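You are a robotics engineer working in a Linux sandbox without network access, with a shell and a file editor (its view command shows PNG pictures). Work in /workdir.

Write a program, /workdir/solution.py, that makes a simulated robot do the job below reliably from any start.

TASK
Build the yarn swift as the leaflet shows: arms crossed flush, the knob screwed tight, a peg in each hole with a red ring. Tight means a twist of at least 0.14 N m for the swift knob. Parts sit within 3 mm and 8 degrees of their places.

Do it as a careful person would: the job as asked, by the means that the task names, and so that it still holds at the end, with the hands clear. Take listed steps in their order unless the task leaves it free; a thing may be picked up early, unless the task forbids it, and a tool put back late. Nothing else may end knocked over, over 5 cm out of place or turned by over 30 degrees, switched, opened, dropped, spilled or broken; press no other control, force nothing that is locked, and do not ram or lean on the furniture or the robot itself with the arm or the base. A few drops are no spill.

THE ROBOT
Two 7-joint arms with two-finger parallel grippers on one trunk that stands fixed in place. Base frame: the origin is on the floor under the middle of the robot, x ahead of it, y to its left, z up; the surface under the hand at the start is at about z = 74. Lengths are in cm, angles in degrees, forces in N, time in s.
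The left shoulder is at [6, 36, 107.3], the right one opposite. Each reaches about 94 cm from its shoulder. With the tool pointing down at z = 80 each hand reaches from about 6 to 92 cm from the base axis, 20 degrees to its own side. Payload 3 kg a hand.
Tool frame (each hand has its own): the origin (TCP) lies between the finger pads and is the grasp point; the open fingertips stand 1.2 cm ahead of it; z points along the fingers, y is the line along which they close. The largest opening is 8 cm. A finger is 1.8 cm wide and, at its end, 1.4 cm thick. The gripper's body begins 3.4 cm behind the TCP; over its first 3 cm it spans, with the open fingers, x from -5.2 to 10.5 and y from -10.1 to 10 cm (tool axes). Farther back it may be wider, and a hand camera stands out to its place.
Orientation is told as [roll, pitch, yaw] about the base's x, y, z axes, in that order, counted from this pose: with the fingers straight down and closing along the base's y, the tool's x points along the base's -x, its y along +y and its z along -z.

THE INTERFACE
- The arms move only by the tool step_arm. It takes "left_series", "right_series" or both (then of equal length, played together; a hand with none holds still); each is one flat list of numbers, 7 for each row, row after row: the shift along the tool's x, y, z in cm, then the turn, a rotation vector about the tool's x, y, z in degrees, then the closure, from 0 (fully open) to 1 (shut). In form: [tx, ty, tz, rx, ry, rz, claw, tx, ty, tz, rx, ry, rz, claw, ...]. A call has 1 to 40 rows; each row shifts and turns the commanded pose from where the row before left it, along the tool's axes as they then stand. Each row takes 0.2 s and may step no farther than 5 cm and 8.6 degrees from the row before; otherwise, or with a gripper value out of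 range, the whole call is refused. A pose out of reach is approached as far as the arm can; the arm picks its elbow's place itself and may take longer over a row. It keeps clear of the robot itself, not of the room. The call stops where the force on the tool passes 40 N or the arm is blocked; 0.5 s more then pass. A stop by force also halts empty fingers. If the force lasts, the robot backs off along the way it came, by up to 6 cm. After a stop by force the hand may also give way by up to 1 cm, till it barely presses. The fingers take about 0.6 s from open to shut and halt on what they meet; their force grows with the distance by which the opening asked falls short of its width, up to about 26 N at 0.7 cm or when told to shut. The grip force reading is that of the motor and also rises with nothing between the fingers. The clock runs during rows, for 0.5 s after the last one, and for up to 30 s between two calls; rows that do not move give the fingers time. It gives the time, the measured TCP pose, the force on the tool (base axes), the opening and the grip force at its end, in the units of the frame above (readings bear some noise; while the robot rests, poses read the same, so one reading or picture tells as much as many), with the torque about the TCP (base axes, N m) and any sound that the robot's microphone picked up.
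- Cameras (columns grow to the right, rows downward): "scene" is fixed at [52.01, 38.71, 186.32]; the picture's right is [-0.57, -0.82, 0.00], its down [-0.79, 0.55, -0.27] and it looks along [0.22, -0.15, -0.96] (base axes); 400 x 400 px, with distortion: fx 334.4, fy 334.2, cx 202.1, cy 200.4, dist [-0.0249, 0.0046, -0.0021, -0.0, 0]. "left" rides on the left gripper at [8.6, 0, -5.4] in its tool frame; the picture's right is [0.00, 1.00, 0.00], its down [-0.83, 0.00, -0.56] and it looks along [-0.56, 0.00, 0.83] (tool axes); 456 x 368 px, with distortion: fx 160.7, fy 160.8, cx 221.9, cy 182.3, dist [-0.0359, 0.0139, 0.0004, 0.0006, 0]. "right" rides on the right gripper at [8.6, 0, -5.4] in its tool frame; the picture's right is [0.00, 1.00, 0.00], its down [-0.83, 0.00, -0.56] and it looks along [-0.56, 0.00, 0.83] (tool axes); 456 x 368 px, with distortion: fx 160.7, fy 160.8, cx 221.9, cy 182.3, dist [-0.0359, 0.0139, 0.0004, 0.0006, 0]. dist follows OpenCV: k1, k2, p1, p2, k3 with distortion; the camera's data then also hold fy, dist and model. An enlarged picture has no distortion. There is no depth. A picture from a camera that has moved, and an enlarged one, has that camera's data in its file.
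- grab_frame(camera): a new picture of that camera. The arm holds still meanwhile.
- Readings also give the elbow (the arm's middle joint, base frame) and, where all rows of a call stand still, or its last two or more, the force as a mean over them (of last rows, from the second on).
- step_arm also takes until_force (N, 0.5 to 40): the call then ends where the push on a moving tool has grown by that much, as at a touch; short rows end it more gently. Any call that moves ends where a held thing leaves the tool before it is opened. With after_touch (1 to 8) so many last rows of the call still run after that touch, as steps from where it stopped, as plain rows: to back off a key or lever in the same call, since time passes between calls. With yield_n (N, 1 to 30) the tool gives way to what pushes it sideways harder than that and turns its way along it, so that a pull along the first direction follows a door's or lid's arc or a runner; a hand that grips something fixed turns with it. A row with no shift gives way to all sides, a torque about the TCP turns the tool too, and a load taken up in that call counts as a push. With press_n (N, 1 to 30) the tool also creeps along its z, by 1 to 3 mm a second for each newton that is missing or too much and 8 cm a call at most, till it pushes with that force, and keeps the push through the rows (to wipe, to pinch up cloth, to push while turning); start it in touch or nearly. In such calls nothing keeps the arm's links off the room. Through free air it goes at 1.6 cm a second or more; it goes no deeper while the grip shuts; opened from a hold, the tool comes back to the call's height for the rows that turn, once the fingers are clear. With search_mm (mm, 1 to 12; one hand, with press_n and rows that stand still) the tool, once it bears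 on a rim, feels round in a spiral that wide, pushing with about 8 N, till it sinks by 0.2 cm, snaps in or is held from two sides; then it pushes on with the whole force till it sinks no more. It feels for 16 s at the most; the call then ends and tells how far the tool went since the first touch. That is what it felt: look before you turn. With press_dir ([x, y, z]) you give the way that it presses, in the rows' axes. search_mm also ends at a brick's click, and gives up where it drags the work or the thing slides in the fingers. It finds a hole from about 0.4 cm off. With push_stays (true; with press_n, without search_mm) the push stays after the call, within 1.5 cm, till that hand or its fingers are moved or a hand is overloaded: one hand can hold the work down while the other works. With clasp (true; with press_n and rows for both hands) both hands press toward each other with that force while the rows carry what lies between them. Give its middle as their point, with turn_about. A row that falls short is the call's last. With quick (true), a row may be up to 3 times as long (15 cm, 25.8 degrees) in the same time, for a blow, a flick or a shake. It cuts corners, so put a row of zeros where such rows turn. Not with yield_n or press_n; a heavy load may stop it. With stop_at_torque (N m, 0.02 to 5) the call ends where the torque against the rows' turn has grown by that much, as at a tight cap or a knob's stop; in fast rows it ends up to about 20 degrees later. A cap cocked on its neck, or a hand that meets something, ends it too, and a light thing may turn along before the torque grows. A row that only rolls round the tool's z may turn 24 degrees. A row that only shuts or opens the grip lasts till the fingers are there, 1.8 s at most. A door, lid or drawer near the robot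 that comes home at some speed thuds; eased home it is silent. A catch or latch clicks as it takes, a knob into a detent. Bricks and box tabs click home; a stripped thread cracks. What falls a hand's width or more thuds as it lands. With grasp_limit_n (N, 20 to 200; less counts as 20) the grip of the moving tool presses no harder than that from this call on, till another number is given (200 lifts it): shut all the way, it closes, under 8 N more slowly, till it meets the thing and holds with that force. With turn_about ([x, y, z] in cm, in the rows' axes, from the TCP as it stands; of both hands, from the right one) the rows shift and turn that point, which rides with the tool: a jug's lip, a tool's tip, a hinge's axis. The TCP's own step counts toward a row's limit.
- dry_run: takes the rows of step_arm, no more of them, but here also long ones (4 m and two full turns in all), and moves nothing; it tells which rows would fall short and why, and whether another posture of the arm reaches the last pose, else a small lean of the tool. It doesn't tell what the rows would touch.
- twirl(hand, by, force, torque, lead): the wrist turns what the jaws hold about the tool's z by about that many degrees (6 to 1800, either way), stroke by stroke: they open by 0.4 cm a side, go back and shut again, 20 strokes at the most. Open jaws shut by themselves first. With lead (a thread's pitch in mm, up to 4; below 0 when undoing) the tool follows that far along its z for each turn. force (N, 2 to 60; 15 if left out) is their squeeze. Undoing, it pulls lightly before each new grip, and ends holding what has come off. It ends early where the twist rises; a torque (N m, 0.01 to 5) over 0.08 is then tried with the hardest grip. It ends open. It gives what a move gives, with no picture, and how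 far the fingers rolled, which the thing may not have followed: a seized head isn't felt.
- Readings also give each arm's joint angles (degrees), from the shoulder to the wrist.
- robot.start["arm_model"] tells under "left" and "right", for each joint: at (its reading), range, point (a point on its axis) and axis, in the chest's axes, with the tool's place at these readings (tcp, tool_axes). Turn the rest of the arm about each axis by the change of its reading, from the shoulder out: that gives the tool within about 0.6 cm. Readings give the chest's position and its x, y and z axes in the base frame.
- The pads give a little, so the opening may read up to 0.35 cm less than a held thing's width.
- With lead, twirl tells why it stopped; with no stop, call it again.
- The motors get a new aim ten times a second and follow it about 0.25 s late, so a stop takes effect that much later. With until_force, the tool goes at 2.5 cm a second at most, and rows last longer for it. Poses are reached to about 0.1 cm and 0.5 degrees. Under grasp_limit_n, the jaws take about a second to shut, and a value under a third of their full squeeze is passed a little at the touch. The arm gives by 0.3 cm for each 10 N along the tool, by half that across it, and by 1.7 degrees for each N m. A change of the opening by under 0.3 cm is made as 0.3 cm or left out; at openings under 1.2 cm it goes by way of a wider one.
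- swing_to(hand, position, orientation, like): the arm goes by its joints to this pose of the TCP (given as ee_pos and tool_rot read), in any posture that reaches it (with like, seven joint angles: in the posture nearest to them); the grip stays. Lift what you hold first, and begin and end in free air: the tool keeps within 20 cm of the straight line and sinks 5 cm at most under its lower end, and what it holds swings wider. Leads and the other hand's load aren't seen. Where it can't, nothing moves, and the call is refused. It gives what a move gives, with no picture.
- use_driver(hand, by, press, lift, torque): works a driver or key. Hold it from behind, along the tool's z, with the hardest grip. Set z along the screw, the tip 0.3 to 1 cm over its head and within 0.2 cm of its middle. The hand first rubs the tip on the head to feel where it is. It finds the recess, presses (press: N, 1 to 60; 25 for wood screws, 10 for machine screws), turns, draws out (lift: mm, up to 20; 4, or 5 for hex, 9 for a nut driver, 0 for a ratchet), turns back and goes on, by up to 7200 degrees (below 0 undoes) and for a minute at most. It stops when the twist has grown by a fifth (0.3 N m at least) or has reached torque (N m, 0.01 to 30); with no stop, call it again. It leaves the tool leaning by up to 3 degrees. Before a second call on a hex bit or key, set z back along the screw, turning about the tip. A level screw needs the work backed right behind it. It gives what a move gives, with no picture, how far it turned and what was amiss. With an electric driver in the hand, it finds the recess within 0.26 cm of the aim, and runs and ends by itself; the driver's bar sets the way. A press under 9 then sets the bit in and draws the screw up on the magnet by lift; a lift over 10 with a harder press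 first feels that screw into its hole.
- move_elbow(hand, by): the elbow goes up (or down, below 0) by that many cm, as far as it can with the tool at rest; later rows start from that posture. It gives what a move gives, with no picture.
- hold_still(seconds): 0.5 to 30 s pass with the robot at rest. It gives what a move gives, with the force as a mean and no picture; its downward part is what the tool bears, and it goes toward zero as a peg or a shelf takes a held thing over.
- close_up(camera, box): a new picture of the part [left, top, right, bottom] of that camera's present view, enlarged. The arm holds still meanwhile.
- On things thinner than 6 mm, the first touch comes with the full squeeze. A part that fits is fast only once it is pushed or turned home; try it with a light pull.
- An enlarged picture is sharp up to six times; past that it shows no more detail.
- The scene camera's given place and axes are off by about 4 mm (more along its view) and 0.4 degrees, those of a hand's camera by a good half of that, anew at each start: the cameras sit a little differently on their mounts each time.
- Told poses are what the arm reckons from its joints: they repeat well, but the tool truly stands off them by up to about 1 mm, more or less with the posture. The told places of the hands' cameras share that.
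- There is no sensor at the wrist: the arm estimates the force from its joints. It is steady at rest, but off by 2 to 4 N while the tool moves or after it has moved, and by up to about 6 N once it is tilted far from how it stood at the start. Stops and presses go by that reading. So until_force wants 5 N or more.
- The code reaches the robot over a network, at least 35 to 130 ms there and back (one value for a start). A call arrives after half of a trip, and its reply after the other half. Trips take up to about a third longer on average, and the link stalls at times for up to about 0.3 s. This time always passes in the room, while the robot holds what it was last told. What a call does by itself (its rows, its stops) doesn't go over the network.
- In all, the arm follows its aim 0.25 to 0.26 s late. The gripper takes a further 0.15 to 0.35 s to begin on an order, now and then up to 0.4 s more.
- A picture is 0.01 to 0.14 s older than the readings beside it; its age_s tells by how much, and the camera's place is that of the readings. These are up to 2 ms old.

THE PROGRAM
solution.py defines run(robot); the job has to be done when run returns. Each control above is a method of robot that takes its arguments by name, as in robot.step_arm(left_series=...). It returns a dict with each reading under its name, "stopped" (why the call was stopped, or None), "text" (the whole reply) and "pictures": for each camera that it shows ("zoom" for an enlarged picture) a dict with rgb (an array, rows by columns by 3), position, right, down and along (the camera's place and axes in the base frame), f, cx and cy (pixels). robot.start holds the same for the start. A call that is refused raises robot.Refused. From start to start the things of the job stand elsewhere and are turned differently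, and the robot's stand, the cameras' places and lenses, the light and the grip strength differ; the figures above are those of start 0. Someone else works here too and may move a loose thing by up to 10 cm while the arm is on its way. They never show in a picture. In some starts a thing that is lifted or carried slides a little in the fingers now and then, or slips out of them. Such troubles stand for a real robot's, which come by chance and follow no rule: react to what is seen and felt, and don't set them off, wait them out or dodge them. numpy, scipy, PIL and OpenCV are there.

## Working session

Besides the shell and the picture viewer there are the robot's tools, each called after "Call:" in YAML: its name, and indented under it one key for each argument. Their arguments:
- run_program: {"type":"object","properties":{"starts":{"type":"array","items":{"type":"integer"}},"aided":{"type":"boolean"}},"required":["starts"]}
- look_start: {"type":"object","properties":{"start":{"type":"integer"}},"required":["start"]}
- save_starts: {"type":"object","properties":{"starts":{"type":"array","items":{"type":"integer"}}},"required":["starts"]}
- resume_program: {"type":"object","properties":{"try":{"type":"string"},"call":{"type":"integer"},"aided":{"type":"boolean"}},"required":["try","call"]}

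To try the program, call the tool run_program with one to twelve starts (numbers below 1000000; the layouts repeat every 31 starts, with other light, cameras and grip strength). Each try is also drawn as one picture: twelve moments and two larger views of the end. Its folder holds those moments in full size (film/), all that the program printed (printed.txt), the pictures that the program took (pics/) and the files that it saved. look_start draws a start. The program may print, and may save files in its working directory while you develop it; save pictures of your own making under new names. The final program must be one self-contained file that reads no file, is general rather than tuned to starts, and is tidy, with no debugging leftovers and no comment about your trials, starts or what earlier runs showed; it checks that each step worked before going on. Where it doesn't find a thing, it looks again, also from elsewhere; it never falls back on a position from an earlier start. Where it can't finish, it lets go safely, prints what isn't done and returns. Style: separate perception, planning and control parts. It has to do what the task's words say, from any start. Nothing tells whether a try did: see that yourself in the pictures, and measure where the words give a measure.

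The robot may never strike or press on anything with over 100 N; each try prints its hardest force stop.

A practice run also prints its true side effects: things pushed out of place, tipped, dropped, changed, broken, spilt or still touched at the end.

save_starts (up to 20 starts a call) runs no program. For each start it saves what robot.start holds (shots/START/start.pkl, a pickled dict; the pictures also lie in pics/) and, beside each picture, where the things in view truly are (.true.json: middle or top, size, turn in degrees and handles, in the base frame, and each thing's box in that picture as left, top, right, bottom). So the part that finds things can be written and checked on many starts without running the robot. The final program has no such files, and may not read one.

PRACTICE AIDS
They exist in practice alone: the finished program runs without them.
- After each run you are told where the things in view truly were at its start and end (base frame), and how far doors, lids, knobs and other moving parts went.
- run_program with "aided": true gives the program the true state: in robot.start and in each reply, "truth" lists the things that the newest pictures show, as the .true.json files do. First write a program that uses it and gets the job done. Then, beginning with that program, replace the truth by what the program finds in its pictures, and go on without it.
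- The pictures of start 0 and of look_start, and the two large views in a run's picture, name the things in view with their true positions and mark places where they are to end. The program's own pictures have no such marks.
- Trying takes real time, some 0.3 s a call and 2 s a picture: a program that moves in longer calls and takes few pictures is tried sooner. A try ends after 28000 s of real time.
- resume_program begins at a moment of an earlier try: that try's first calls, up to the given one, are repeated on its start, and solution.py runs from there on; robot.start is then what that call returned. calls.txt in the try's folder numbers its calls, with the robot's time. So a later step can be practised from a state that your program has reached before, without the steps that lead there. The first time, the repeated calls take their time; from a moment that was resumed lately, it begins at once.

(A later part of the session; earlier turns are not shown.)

```bash
cd /workdir && ls src && wc -l src/* && cat src/00_base.py src/11_fit.py
```

```text
00_base.py
11_fit.py
12_parts.py
13_survey.py
20_plan.py
30_control.py
   87 src/00_base.py
  253 src/11_fit.py
  104 src/12_parts.py
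  213 src/13_survey.py
  314 src/20_plan.py
  116 src/30_control.py
 1087 total
"""Builds the yarn swift: ring, lower arm, upper arm, knob, then four pegs.

The file has four parts: geometry, perception, planning and control, with the
job itself at the end.  Lengths are in cm, angles in degrees, forces in N.
"""
import itertools
from collections import namedtuple

import cv2
import numpy as np
from scipy.optimize import least_squares
from scipy.spatial.transform import Rotation

# =============================================================================
# Geometry
# =============================================================================

HANDS = ("left", "right")
TOOL_DOWN = np.diag([-1.0, 1.0, -1.0])
UP = np.array([0.0, 0.0, 1.0])


def frame(position=(0, 0, 0), rotation=np.eye(3)):
    """A rigid placement as a 4 x 4 matrix."""
    result = np.eye(4)
    result[:3, :3] = rotation
    result[:3, 3] = position
    return result


def turn(x=0.0, y=0.0, z=0.0):
    """The rotation by these angles about the x, then the y, then the z axis."""
    return Rotation.from_euler("xyz", [x, y, z], degrees=True).as_matrix()


def nudge(change):
    """The placement for a shift and a rotation vector, six numbers in all."""
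    return frame(change[:3], Rotation.from_rotvec(np.radians(change[3:])).as_matrix())


def inverse(pose):
    return frame(-pose[:3, :3].T @ pose[:3, 3], pose[:3, :3].T)


def carry(pose, points):
    """Points given in the frame of `pose`, in the frame that holds `pose`."""
    return np.asarray(points, float) @ pose[:3, :3].T + pose[:3, 3]


def shifted(pose, shift):
    return frame(pose[:3, 3] + shift, pose[:3, :3])


def level(position, yaw=0.0):
    return frame(position, turn(z=yaw))


def tool_pose(position, yaw, tilt=0.0):
    """A hand that points down; with a tilt above 0 its fingers lean along the yaw."""
    return frame(position, turn(0.0, -tilt, yaw) @ TOOL_DOWN)


def heading(yaw):
    return np.array([np.cos(np.radians(yaw)), np.sin(np.radians(yaw)), 0.0])


def azimuth(vector):
    return np.degrees(np.arctan2(vector[1], vector[0]))


def yaw_of(pose):
    """The turn about the vertical, for parts and for hands that point down."""
    return azimuth(pose[:3, 1]) - 90.0


def lean_of(pose):
    """The angle between a part's z axis and the vertical."""
    return np.degrees(np.arccos(np.clip(pose[2, 2], -1.0, 1.0)))


def wrapped(angle, period=360.0):
    return (angle + period / 2) % period - period / 2


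def gap(a, b):
    """The level distance between two points."""
    return float(np.hypot(a[0] - b[0], a[1] - b[1]))


# =============================================================================
# Perception: pictures, outlines of the parts, and fitting one to the other
# =============================================================================

OPPONENT = np.array([[0.40, 0.45, 0.15], [1.0, -1.0, 0.0], [0.4, 0.4, -0.8]], np.float32)


def pierced(eye, points, boxes):
    """Which sight lines from `eye` to the points pass through one of the boxes."""
    rays = points - eye
    rays = np.where(np.abs(rays) < 1e-9, 1e-9, rays)[..., None, :]
    a, b = (boxes[:, 0] - eye) / rays, (boxes[:, 1] - eye) / rays
    enter, leave = np.minimum(a, b).max(-1), np.maximum(a, b).min(-1)
    return ((enter < leave) & (enter < 1.0) & (leave > 0.0)).any(-1)


class View:
    """A picture with its camera and with the boxes that are known to hide things in it."""

    def __init__(self, picture, camera, tool=None, screens=()):
        self.rgb = np.asarray(picture["rgb"], np.float32)
        self.colour = cv2.GaussianBlur(self.rgb @ OPPONENT.T, (0, 0), 0.7)
        self.size = np.array(self.rgb.shape[1::-1])
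        self.focal = np.array([picture["f"], picture.get("fy", picture["f"])])
        self.centre = np.array([picture["cx"], picture["cy"]])
        self.lens = np.array(picture.get("dist", np.zeros(5)), float)
        self.camera, self.tool, self.screens = camera, tool, list(screens)

    @property
    def eye(self):
        return self.camera[:3, 3]

    def project(self, points, camera=None):
        local = carry(inverse(self.camera if camera is None else camera), points)
        depth = np.maximum(local[..., 2], 1e-3)
        x, y = np.clip(local[..., 0] / depth, -3, 3), np.clip(local[..., 1] / depth, -3, 3)
        k1, k2, p1, p2, k3 = self.lens
        r2 = x * x + y * y
        gain = 1 + r2 * (k1 + r2 * (k2 + r2 * k3))
        bent = np.stack([x * gain + 2 * p1 * x * y + p2 * (r2 + 2 * x * x),
                         y * gain + 2 * p2 * x * y + p1 * (r2 + 2 * y * y)], -1)
        return bent * self.focal + self.centre

    def unscreened(self, points):
        clear = np.ones(points.shape[:-1], bool)
        for pose, boxes in self.screens:
            back = inverse(pose)
            clear &= ~pierced(carry(back, self.eye), carry(back, points), boxes)
        return clear

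    def sees(self, points):
        pixels = self.project(points)
        return ((pixels > 3) & (pixels < self.size - 4)).all(-1) & self.unscreened(points)

    @staticmethod
    def sample(image, pixels):
        """Bilinear samples of an image at an array of pixels."""
        flat = pixels.reshape(-1, 2).astype(np.float32)
        rows = -(-len(flat) // 1000)
        grid = np.resize(flat, (rows, 1000, 2))
        values = cv2.remap(image, grid, None, cv2.INTER_LINEAR, borderMode=cv2.BORDER_REPLICATE)
        return values.reshape((rows * 1000,) + image.shape[2:])[:len(flat)].reshape(
            pixels.shape[:-1] + image.shape[2:])


def circle(radius, centre, spacing):
    """Points and tangents round a level circle."""
    count = int(np.clip(2 * np.pi * radius / spacing, 24, 96))
    angles = np.arange(count) * 2 * np.pi / count
    outward = np.stack([np.cos(angles), np.sin(angles), 0 * angles], -1)
    return np.asarray(centre) + radius * outward, np.cross(UP, outward)


def line(start, end, spacing):
    """Points and tangents along a straight edge."""
    start, end = np.asarray(start, float), np.asarray(end, float)
    length = np.linalg.norm(end - start)
    count = max(int(round(length / spacing)), 1)
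    shares = (np.arange(count)[:, None] + 0.5) / count
    return start + shares * (end - start), np.tile((end - start) / length, (count, 1))


def joined(pieces):
    return np.vstack([p[0] for p in pieces]), np.vstack([p[1] for p in pieces])


class Turned:
    """A round part, given by its profile (radius, height) from the bottom to the top.

    `creases` are the corners of the profile that show as lines on the part, and
    `marks` are further circles on faces that look up.
    """

    def __init__(self, profile, creases=(), marks=(), spacing=0.15):
        self.profile = np.array(profile, float)
        self.creases, self.marks, self.spacing = creases, marks, spacing

    def radius_at(self, heights):
        radii, levels = self.profile.T
        return np.interp(heights, levels + 1e-6 * np.arange(len(levels)), radii, left=0, right=0)

    def outline(self, eye):
        steps = np.diff(self.profile, axis=0)
        normals = np.stack([steps[:, 1], -steps[:, 0]], -1) / np.hypot(*steps.T)[:, None]
        pieces = [circle(r, (0, 0, z), self.spacing) for r, z in self.marks if eye[2] > z]
        for (r, z), (dr, dz), (nr, nz) in zip(self.profile, steps, normals):
            cosine = (r - nz * (eye[2] - z) / nr) / np.hypot(*eye[:2]) if nr > 1e-6 else 2.0
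            if abs(cosine) < 1:
                for side in (-1, 1):
                    out = heading(azimuth(eye) + side * np.degrees(np.arccos(cosine)))
                    pieces.append(line(r * out + z * UP, (r + dr) * out + (z + dz) * UP, self.spacing))
        for index in range(1, len(self.profile) - 1):
            r, z = self.profile[index]
            points, tangents = circle(r, (0, 0, z), self.spacing)
            outward = np.cross(tangents, UP)
            below, above = (((nr * outward + nz * UP) * (eye - points)).sum(-1) > 0
                            for nr, nz in normals[index - 1:index + 1])
            shown = (below != above) | (below & above & (index in self.creases))
            pieces.append((points[shown], tangents[shown]))
        points, tangents = joined(pieces)
        rays = (eye - points) / np.linalg.norm(eye - points, axis=-1, keepdims=True)
        walk = points[:, None] + np.geomspace(0.06, 9.0, 28)[:, None] * rays[:, None]
        covered = (np.hypot(walk[..., 0], walk[..., 1]) < self.radius_at(walk[..., 2]) - 0.02).any(-1)
        return points[~covered], tangents[~covered]


class Blocks:
    """A part made of boxes, with its edges and the circles on the faces that look up."""

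    def __init__(self, boxes, edges, marks):
        self.boxes = np.array(boxes, float)
        self.points, self.tangents = joined([line(a, b, 0.3) for a, b in edges]
                                            + [circle(r, at, 0.25) for r, at in marks])

    def outline(self, eye):
        shown = ~pierced(eye, self.points, self.boxes + np.array([[0.01], [-0.01]]))
        return self.points[shown], self.tangents[shown]


Edges = namedtuple("Edges", "view points pixels normals offsets weights")
Match = namedtuple("Match", "pose support count edges")


def trace_edges(view, shape, pose, reach):
    """The strongest steps of colour across a shape's outline, up to `reach` cm beside it."""
    points, tangents = shape.outline(carry(inverse(pose), view.eye))
    seen = view.sees(carry(pose, points))
    points, tangents = points[seen], tangents[seen]
    if len(points) < 6:
        return None
    placed = carry(pose, points)
    pixels = view.project(placed)
    along = view.project(carry(pose, points + 0.01 * tangents)) - pixels
    along /= np.maximum(np.linalg.norm(along, axis=-1, keepdims=True), 1e-9)
    normals = along[:, ::-1] * [-1, 1]
    scale = view.focal[0] / np.median(np.linalg.norm(placed - view.eye, axis=-1))
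    span = int(np.clip(reach * scale, 5, 70)) + 2
    across = pixels[:, None] + np.arange(-span, span + 1)[:, None] * normals[:, None]
    strip = np.mean([view.sample(view.colour, across + k * along[:, None]) for k in (-1.5, 0, 1.5)], 0)
    slope = np.linalg.norm(strip[:, 2:] - strip[:, :-2], axis=-1)
    before, here, after = slope[:, :-2], slope[:, 1:-1], slope[:, 2:]
    grain = np.clip(np.percentile(slope, 25), 0.8, 3.0)
    peaks = np.where((here >= before) & (here > after), here, 0.0)
    best = np.argsort(-peaks, axis=1)[:, :6]
    fine = 0.5 * (before - after) / np.minimum(before - 2 * here + after, -1e-6)
    height = np.take_along_axis(peaks, best, 1)
    offsets = best - (span - 2) + np.clip(np.take_along_axis(fine, best, 1), -0.5, 0.5)
    clear = height ** 4 / (height ** 4 + (3.5 * grain) ** 4)
    weights = clear * (0.5 + 0.5 * height / np.maximum(height[:, :1], 1e-6))
    return Edges(view, points, pixels, normals, offsets, weights)


def edge_slopes(edges, pose, spread):
    """How far each point moves across the outline for each change in `spread`."""
    columns = []
    for change in np.diag(spread)[spread > 0]:
        moved = edges.view.project(carry(pose @ nudge(0.01 * change), edges.points))
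        columns.append(100 * ((moved - edges.pixels) * edges.normals).sum(-1))
    return np.stack(columns, -1)


def best_change(slopes, offsets, weights, start, guesses):
    """The change, in units of the spread, that lays most of the outline on edges."""
    def agreement(changes, width):
        misses = offsets - (changes @ slopes.T)[..., None]
        return weights * np.exp(-0.5 * (misses / width) ** 2)

    freedom = slopes.shape[1]
    changes = np.zeros((1, freedom))
    width = 2.0
    if guesses:
        changes = np.vstack([changes, np.random.default_rng(0).uniform(-1, 1, (guesses, freedom))])
        width = max(np.sqrt((slopes ** 2).sum(-1).mean()) / 6, 1.5)
        changes = changes[np.argsort(-agreement(changes, width).max(-1).sum(-1))[:24]]
    for width in np.geomspace(width, 0.8, 8):
        votes = agreement(changes, width)
        trust = votes.max(-1) / width ** 2
        aims = offsets[np.arange(len(offsets)), votes.argmax(-1)]
        normal = np.einsum("hn,ni,nj->hij", trust, slopes, slopes) + 4 * np.eye(freedom)
        changes = np.linalg.solve(normal, ((trust * aims) @ slopes - 4 * start)[..., None])[..., 0]
    merit = agreement(changes, 1.0).max(-1).sum(-1) - 2 * ((changes + start) ** 2).sum(-1)
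    return changes[np.argmax(merit)]


def fit_outline(views, shape, pose, spread):
    """Moves a shape from `pose` till its outline lies on the edges in the views.

    `spread` tells how far it may be off along and about its own axes.  The
    support of the match is the share of the outline that found an edge.
    """
    spread = np.array(spread, float)
    free = spread > 0
    gone = np.zeros(free.sum())
    for share, guesses in ((1.0, 500), (0.4, 200), (0.1, 0), (0.1, 0), (0.0, 0)):
        reach = share * (1.3 * spread[:3].max() + 0.1 * spread[3:].max())
        found = [e for e in (trace_edges(v, shape, pose, reach) for v in views) if e]
        if not found:
            return Match(pose, 0.0, 0, [])
        offsets, weights = np.vstack([e.offsets for e in found]), np.vstack([e.weights for e in found])
        if share:
            scale = share if guesses else 1.0
            slopes = np.vstack([edge_slopes(e, pose, spread * scale) for e in found])
            step = best_change(slopes, offsets, weights, gone * scale, guesses) * scale
            change = np.zeros(6)
            change[free] = step * spread[free]
            pose, gone = pose @ nudge(change), gone + step
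    hits = ((np.abs(offsets) < 1.5) & (weights > 0.4)).any(-1)
    return Match(pose, float(hits.mean()), len(hits), found)


def fit_mount(matches, mount, pose):
    """The camera's place on the hand that agrees best with several views of one still thing."""
    sightings = []
    for edges in (e for match in matches for e in match.edges):
        nearest = np.argmax(edges.weights * (np.abs(edges.offsets) < 1.5), axis=1)[:, None]
        offset, weight = (np.take_along_axis(a, nearest, 1)[:, 0] for a in (edges.offsets, edges.weights))
        good = (np.abs(offset) < 1.5) & (weight > 0.4)
        sightings.append((edges.view, edges.points[good], edges.normals[good],
                          edges.pixels[good] + offset[good, None] * edges.normals[good]))

    def placed(values):
        return mount @ nudge(values[:6]), pose @ nudge(np.r_[values[6:8], 0, 0, 0, values[8]])

    def misses(values):
        new_mount, new_pose = placed(values)
        rows = [((view.project(carry(new_pose, points), view.tool @ new_mount) - pixels) * normals).sum(-1)
                for view, points, normals, pixels in sightings]
        return np.concatenate(rows + [values * [2, 2, 2, 4, 4, 4, 0, 0, 0.1]])

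    result = least_squares(misses, np.zeros(9), loss="soft_l1", f_scale=0.7)
    return placed(result.x) + (float(np.median(np.abs(result.fun))),)
```

```bash
cd /workdir && cat src/12_parts.py src/13_survey.py
```

```text
# =============================================================================
# Perception: the parts of the kit, each with its origin in the middle of its underside
# =============================================================================

TABLE = 74.0
HUB_TOP, SPINDLE_TOP = 4.0, 8.4
ARM_LENGTH, ARM_WIDTH, ARM_HEIGHT = 35.0, 3.4, 2.0
HOLE_RADII = (8.5, 12.0, 15.5)
PEG_LENGTH, TENON = 10.8, 1.5
RACK_HEIGHT, RACK_HOLES = 2.0, (-7.5, -2.5, 2.5, 7.5)
ARMS = ("lower arm", "upper arm")
SEAT = {"ring": 4.0, "lower arm": 5.0, "upper arm": 5.0, "knob": 7.2}

Part = namedtuple("Part", "shape boxes balls")


def box(half_x, half_y, bottom, top):
    return [(-half_x, -half_y, bottom), (half_x, half_y, top)]


def balls(xs, ys, zs, radius):
    return np.array([(x, y, z, radius) for x in xs for y in ys for z in zs])


def ball_ring(ring_radius, z, radius):
    points, _ = circle(ring_radius, (0, 0, z), radius)
    return np.c_[points, np.full(len(points), radius)]


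def block(half_x, half_y, top):
    corners = itertools.product((-half_x, half_x), (-half_y, half_y), (0, top))
    edges = [(a, b) for a, b in itertools.combinations(corners, 2) if np.count_nonzero(np.subtract(a, b)) == 1]
    return Blocks([box(half_x, half_y, 0, top)], edges, [])


def swift_arm(notch_up):
    end, side, notch, top = ARM_LENGTH / 2, ARM_WIDTH / 2, 1.75, ARM_HEIGHT
    cut, whole = (top, 0.0) if notch_up else (0.0, top)
    boxes = [[(-end, -side, 0), (-notch, side, top)], [(notch, -side, 0), (end, side, top)],
             box(notch + 0.1, side, *sorted((whole, top / 2)))]
    flank = [(-end, whole), (end, whole), (end, cut), (notch, cut), (notch, top / 2),
             (-notch, top / 2), (-notch, cut), (-end, cut)]
    edges = []
    for (x, z), (x2, z2) in zip(flank, flank[1:] + flank[:1]):
        edges += [((x, y, z), (x2, y, z2)) for y in (-side, side)] + [((x, -side, z), (x, side, z))]
    marks = [(0.445, (0, 0, top / 2 if notch_up else top))]
    for x, radius in itertools.product(HOLE_RADII, (1.04, 0.642, 0.525)):
        marks += [(radius, (way * x, 0, top + 0.02)) for way in (-1, 1)]
    return Part(Blocks(boxes, edges, marks), np.array(boxes),
                balls(np.linspace(-16.6, 16.6, 29), (-0.75, 0.75), (1.0,), 1.15))


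PARTS = {
    "foot": Part(
        Turned([(0, 0), (7.78, 0), (7.95, 0.28), (7.95, 1.61), (7.36, 2.0), (3.4, 2.0), (2.2, 3.0),
                (2.2, HUB_TOP), (0.392, HUB_TOP), (0.392, 7.27), (0.4, 7.28), (0.4, 8.26),
                (0.298, 8.42), (0, 8.42)], creases=(7, 8, 9, 12), spacing=0.2),
        np.array([box(7.4, 3.1, 0, 2), box(3.1, 7.4, 0, 2), box(5.7, 5.7, 0, 2),
                  box(2.0, 2.0, 2, HUB_TOP), box(0.4, 0.4, HUB_TOP, SPINDLE_TOP)]),
        np.vstack([ball_ring(r, 1.0, 1.1) for r in (7.0, 5.3, 3.6)] + [ball_ring(1.3, 3.0, 1.1),
                  balls((0,), (0,), np.arange(4.4, 8.1, 0.6), 0.45)])),
    "ring": Part(
        Turned([(0, 0), (1.5, 0), (1.5, 1.0), (0, 1.0)], creases=(2,), marks=[(0.427, 1.0)], spacing=0.1),
        np.array([box(1.55, 0.9, 0, 1), box(0.9, 1.55, 0, 1), box(1.3, 1.3, 0, 1)]),
        ball_ring(1.0, 0.5, 0.65)),
    "lower arm": swift_arm(notch_up=True),
    "upper arm": swift_arm(notch_up=False),
    "knob": Part(
        Turned([(0, 0), (1.094, 0), (1.094, 0.62), (1.682, 1.12), (1.682, 2.07), (1.5, 2.31), (0, 2.6)],
               spacing=0.1),
        np.array([box(1.75, 1.0, 1.0, 2.5), box(1.0, 1.75, 1.0, 2.5), box(1.45, 1.45, 1.0, 2.5),
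                  box(1.1, 1.1, 0, 1.0)]),
        np.vstack([ball_ring(0.7, 1.55, 1.1), balls((0,), (0,), (0.7,), 1.2)])),
    "peg": Part(
        Turned([(0, 0), (0.35, 0), (0.498, 0.22), (0.498, TENON), (0.795, TENON), (0.795, 2.2),
                (0.648, 3.0), (0.648, 9.2), (0.89, 10.0), (0.6, PEG_LENGTH), (0, PEG_LENGTH)], spacing=0.12),
        np.array([box(0.55, 0.55, 0, TENON), box(0.85, 0.85, TENON, PEG_LENGTH)]),
        balls((0,), (0,), np.linspace(0.7, 9.95, 13), 0.9)),
    "rack": Part(block(10.0, 2.21, RACK_HEIGHT), np.array([box(10.0, 2.21, 0, RACK_HEIGHT)]),
                 balls(np.linspace(-9, 9, 16), (-1.25, 0.0, 1.25), (1.0,), 1.15)),
}


def part_of(name):
    """The model of a part; the pegs are named 'peg 1' to 'peg 4' and share one."""
    return PARTS["peg" if name.startswith("peg") else name]


def placed_balls(name, pose):
    own = part_of(name).balls
    return np.c_[carry(pose, own[:, :3]), own[:, 3]]


def hand_screens(opening):
    """The boxes of the fingers and of the gripper's body that hide things from its camera."""
    half = opening / 2
    boxes = [[(-3.0, -10.5, -9.0), (2.3, 10.5, -3.65)]]
    for near, far, wide, back, front in ((-0.1, 1.55, 1.0, -1.0, 1.3), (0.5, 2.2, 1.15, -2.0, -0.6),
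                                         (0.6, 3.0, 1.25, -3.7, -1.8)):
        boxes.append([(-wide, half + near, back), (wide, half + far, front)])
        boxes.append([(-wide, -half - far, back), (wide, -half - near, front)])
    return np.array(boxes)


# =============================================================================
# Perception: finding things on the table
# =============================================================================

CELL = 0.5
GRID = np.stack(np.meshgrid(np.arange(40, 112, CELL), np.arange(-70, 100, CELL), indexing="ij"), -1)


def ramp(values, low, high):
    return np.clip((values - low) / (high - low), 0.0, 1.0)


def kernel(inside, size):
    """A filter that averages over the cells for which inside(x, y) holds."""
    x, y = np.meshgrid(*[np.arange(-size, size + CELL / 2, CELL)] * 2, indexing="ij")
    return inside(x, y).astype(np.float32)


def ring_kernel(inner, outer):
    return kernel(lambda x, y: (np.hypot(x, y) >= inner) & (np.hypot(x, y) <= outer), np.ceil(outer))


def bar_kernels(length, width, yaw):
    """Filters for a bar that lies at this yaw, and for the margin round it."""
    along = heading(yaw)

    def within(x, y, margin):
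        return ((np.abs(x * along[0] + y * along[1]) <= length / 2 + margin)
                & (np.abs(y * along[0] - x * along[1]) <= width / 2 + margin))

    size = np.ceil(length / 2 + 3.5)
    return (kernel(lambda x, y: within(x, y, -0.2), size),
            kernel(lambda x, y: within(x, y, 2.6) & ~within(x, y, 1.0), size))


class Survey:
    """Maps of the table from a few views, and the search for each kind of part in them.

    The table's top is green; wood and brass are warmer, and the leaflet is white.
    """

    def __init__(self, views):
        self.views = views
        self.tints = [self.tint(view) for view in views]
        self.solid = [ramp(t[..., 0], 0.06, 0.14) for t in self.tints]
        self.warm = [s * ramp(t[..., 0] - t[..., 1], 0.12, 0.25) for s, t in zip(self.solid, self.tints)]
        self.known = [np.zeros(s.shape, np.uint8) for s in self.solid]
        green = np.nan_to_num(1 - self.plan(self.solid, 0.0)).max(0) > 0.7
        green &= np.nanmin(np.nan_to_num(np.abs(self.plan([t[..., 1] for t in self.tints], 0.0)), nan=1), 0) < 0.1
        green = cv2.morphologyEx(green.astype(np.uint8), cv2.MORPH_OPEN, np.ones((5, 5), np.uint8))
        contours, _ = cv2.findContours(green, cv2.RETR_EXTERNAL, cv2.CHAIN_APPROX_SIMPLE)
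        self.top = np.zeros_like(green)
        if contours:
            cv2.fillConvexPoly(self.top, cv2.convexHull(max(contours, key=cv2.contourArea)), 1)

    @staticmethod
    def tint(view):
        """Redness, blueness and brightness against the table; NaN where the hand is in the way."""
        logs = np.log(cv2.GaussianBlur(view.rgb, (0, 0), 0.7) + 6)
        tint = np.dstack([logs[..., 0] - logs[..., 1], logs[..., 2] - logs[..., 1], logs[..., 1]])
        columns, rows = np.meshgrid(np.arange(0, view.size[0], 4), np.arange(0, view.size[1], 4))
        rays = np.dstack([(np.dstack([columns, rows]) - view.centre) / view.focal, np.ones(rows.shape)])
        clear = view.unscreened(carry(view.camera, 20 * rays)).astype(np.uint8)
        clear = cv2.resize(cv2.erode(clear, np.ones((3, 3), np.uint8)), tuple(int(s) for s in view.size))
        clear[[0, -1]] = clear[:, [0, -1]] = 0
        greenish = (clear > 0) & (tint[..., 0] < -0.05) & (tint[..., 1] < 0.03) & (tint[..., 2] > 3.6)
        if greenish.any():
            tint -= np.median(tint[greenish], 0)
        tint[clear == 0] = np.nan
        return tint

    def read(self, images, points):
        return np.array([view.sample(image, view.project(points)) for view, image in zip(self.views, images)])

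    def plan(self, images, height):
        """Each view's image as it falls on the level plane at this height over the table."""
        return self.read(images, np.dstack([GRID, np.full(GRID.shape[:2], TABLE + height)]))

    def explain(self, spheres):
        """Takes things that are already known out of the search."""
        for view, known in zip(self.views, self.known):
            depths = carry(inverse(view.camera), spheres[:, :3])[:, 2]
            for pixel, radius, depth in zip(view.project(spheres[:, :3]), spheres[:, 3], depths):
                if depth > 3:
                    size = view.focal[0] * (radius + 0.35) / depth + 1
                    cv2.circle(known, (int(round(pixel[0])), int(round(pixel[1]))), int(round(size)), 1, -1)

    def open_images(self, images):
        """The images with NaN wherever a known thing is seen."""
        copies = [image.astype(np.float32) for image in images]
        for image, known in zip(copies, self.known):
            image[known > 0] = np.nan
        return copies

    def evidence(self, images, height):
        """The weighted sum of the views at a height, and the sum of the weights."""
        maps = self.plan(self.open_images(images), height)
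        nearness = [np.minimum(1, 1600 / (((GRID - v.eye[:2]) ** 2).sum(-1) + (v.eye[2] - TABLE) ** 2)) ** 2
                    for v in self.views]
        weights = np.isfinite(maps) * np.array(nearness)
        return (np.nan_to_num(maps) * weights).sum(0).astype(np.float32), weights.sum(0).astype(np.float32)

    def contrast(self, inner, outer, body, margin):
        """How much more of the body than of its margin is filled, at each place."""
        def share(evidence, window, doubt):
            total, weight = (cv2.filter2D(e, -1, window / window.sum()) for e in evidence)
            return total / (weight + doubt)
        return (share(inner, body, 0.04) - share(outer, margin, 0.01)) * self.top

    @staticmethod
    def peaks(score, least, apart, count):
        """The best places in a map, as (score, cell)."""
        score, found = score.copy(), []
        while len(found) < count and score.max() > least:
            cell = np.unravel_index(score.argmax(), score.shape)
            found.append((float(score[cell]), cell))
            score[np.linalg.norm(GRID - GRID[cell], axis=-1) < apart] = 0
        return found

    def refine(self, name, pose, spread):
        """Fits a part's outline in the two views that are nearest to it."""
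        views = sorted((v for v in self.views if v.sees(pose[None, :3, 3] + UP)[0]),
                       key=lambda v: gap(v.eye, pose[:3, 3]))
        return fit_outline(views[:2], part_of(name).shape, pose, spread)

    def discs(self, radius, height, least, count):
        score = self.contrast(self.evidence(self.warm, height), self.evidence(self.solid, height),
                              ring_kernel(0, 0.85 * radius), ring_kernel(radius + 1.0, radius + 2.2))
        return [(value, level((*GRID[cell], TABLE))) for value, cell in self.peaks(score, least, 2 * radius, count)]

    def bars(self, length, width, height, least, count):
        warm, solid = self.evidence(self.warm, height), self.evidence(self.solid, height)
        yaws = np.arange(0, 180, 4 if length > 20 else 10)
        scores = np.array([self.contrast(warm, solid, *bar_kernels(length, width, yaw)) for yaw in yaws])
        best, found = scores.max(0), []
        for _ in range(count):
            for value, cell in self.peaks(best, least, 1, 1):
                pose = level((*GRID[cell], TABLE), yaws[scores[(slice(None),) + cell].argmax()])
                found.append(pose)
                local = np.abs((GRID - GRID[cell]) @ pose[:2, :2])
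                best[(local[..., 0] < length) & (local[..., 1] < width)] = 0
        return found

    def tint_at(self, points):
        values = self.read(self.open_images(self.tints), np.asarray(points, float)).reshape(-1, 3)
        values = values[np.isfinite(values[:, 0]) & (values[:, 0] > 0.1)]
        return np.median(values, 0) if len(values) else np.zeros(3)

    def find_foot(self):
        for _, pose in self.discs(8.0, 1.5, 0.45, 1):
            return self.refine("foot", pose, (1.2, 1.2, 0, 0, 0, 0)).pose
        return None

    def find_arms(self, names):
        """The arms that lie on the table; the upper one is the redder and darker of the two."""
        found = []
        for pose in self.bars(ARM_LENGTH, ARM_WIDTH, 1.2, 0.5, len(names)):
            red, _, bright = self.tint_at(carry(pose, [(x, 0, ARM_HEIGHT) for x in (-6, -5, -4, 4, 5, 6)]))
            found.append((red - bright, pose))
        found.sort(key=lambda item: item[0])
        if len(found) < len(names):
            names = [ARMS[int(shade > 0.15)] for shade, _ in found]
        poses = {}
        for name, (_, pose) in zip(names, found):
            pose = self.refine(name, pose, (2.0, 0.8, 0, 0, 0, 3)).pose
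            poses[name] = self.refine(name, pose, (0.6, 0.4, 0, 0, 0, 1)).pose
        return poses

    def find_rack(self):
        for pose in self.bars(20.0, 4.4, 1.3, 0.4, 1):
            pose = self.refine("rack", pose, (1.5, 1.2, 0, 0, 0, 6)).pose
            return self.refine("rack", pose, (0.5, 0.5, 0, 0, 0, 2)).pose
        return None

    def peg_stands(self, pose):
        """Whether a peg stands at this place."""
        shaft = carry(pose, [(0, 0, z) for z in np.arange(4.0, 10.5, 0.5)])
        wide = [cv2.dilate(np.nan_to_num(w), np.ones((3, 3), np.uint8)) + 0 * w for w in self.warm]
        values = self.read(wide, shaft)
        return np.isfinite(values).any() and np.nanmean(values) > 0.7

    def find_small_parts(self, names):
        """The ring and the knob; the ring is the yellower and brighter of the two."""
        spots = [(value, pose) for value, pose in self.discs(1.6, 1.1, 0.35, len(names))]
        shades = []
        for _, pose in spots:
            red, blue, bright = self.tint_at(carry(pose, circle(0.9, UP, 1.0)[0]))
            shades.append(bright - blue - red)
        order = np.argsort(shades)[::-1]
        if len(spots) < len(names):
            names = ["ring" if shades[i] > -0.15 else "knob" for i in order]
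        return {name: self.refine(name, spots[i][1], (1.0, 0.8, 0, 0, 0, 0)).pose
                for name, i in zip(names, order)}

    def find_backdrop(self):
        """Balls that cover the leaflet, which stands at the back and leans away."""
        pale = [s - w for s, w in zip(self.solid, self.warm)]
        maps = self.plan(self.solid, 0.0)
        covered = (np.nan_to_num(maps, nan=1).min(0) > 0.5) & (np.nan_to_num(self.plan(pale, 0.0)).max(0) > 0.5)
        covered = cv2.morphologyEx(covered.astype(np.uint8), cv2.MORPH_CLOSE, np.ones((3, 3), np.uint8))
        contours, _ = cv2.findContours(covered & self.top, cv2.RETR_EXTERNAL, cv2.CHAIN_APPROX_SIMPLE)
        covered[:] = 0
        for contour in contours:
            if cv2.contourArea(contour) * CELL ** 2 > 40:
                cv2.fillConvexPoly(covered, cv2.convexHull(contour), 1)
        spheres = [np.zeros((0, 4))]
        for column in np.flatnonzero(covered.any(0))[::3]:
            x, y = GRID[covered[:, column].argmax(), column]
            rise = np.arange(0, 28, 1.8)
            spheres.append(np.c_[x + 1.2 + rise * 0.35, np.full(len(rise), y), TABLE + rise, np.full(len(rise), 1.4)])
        return np.vstack(spheres)
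```

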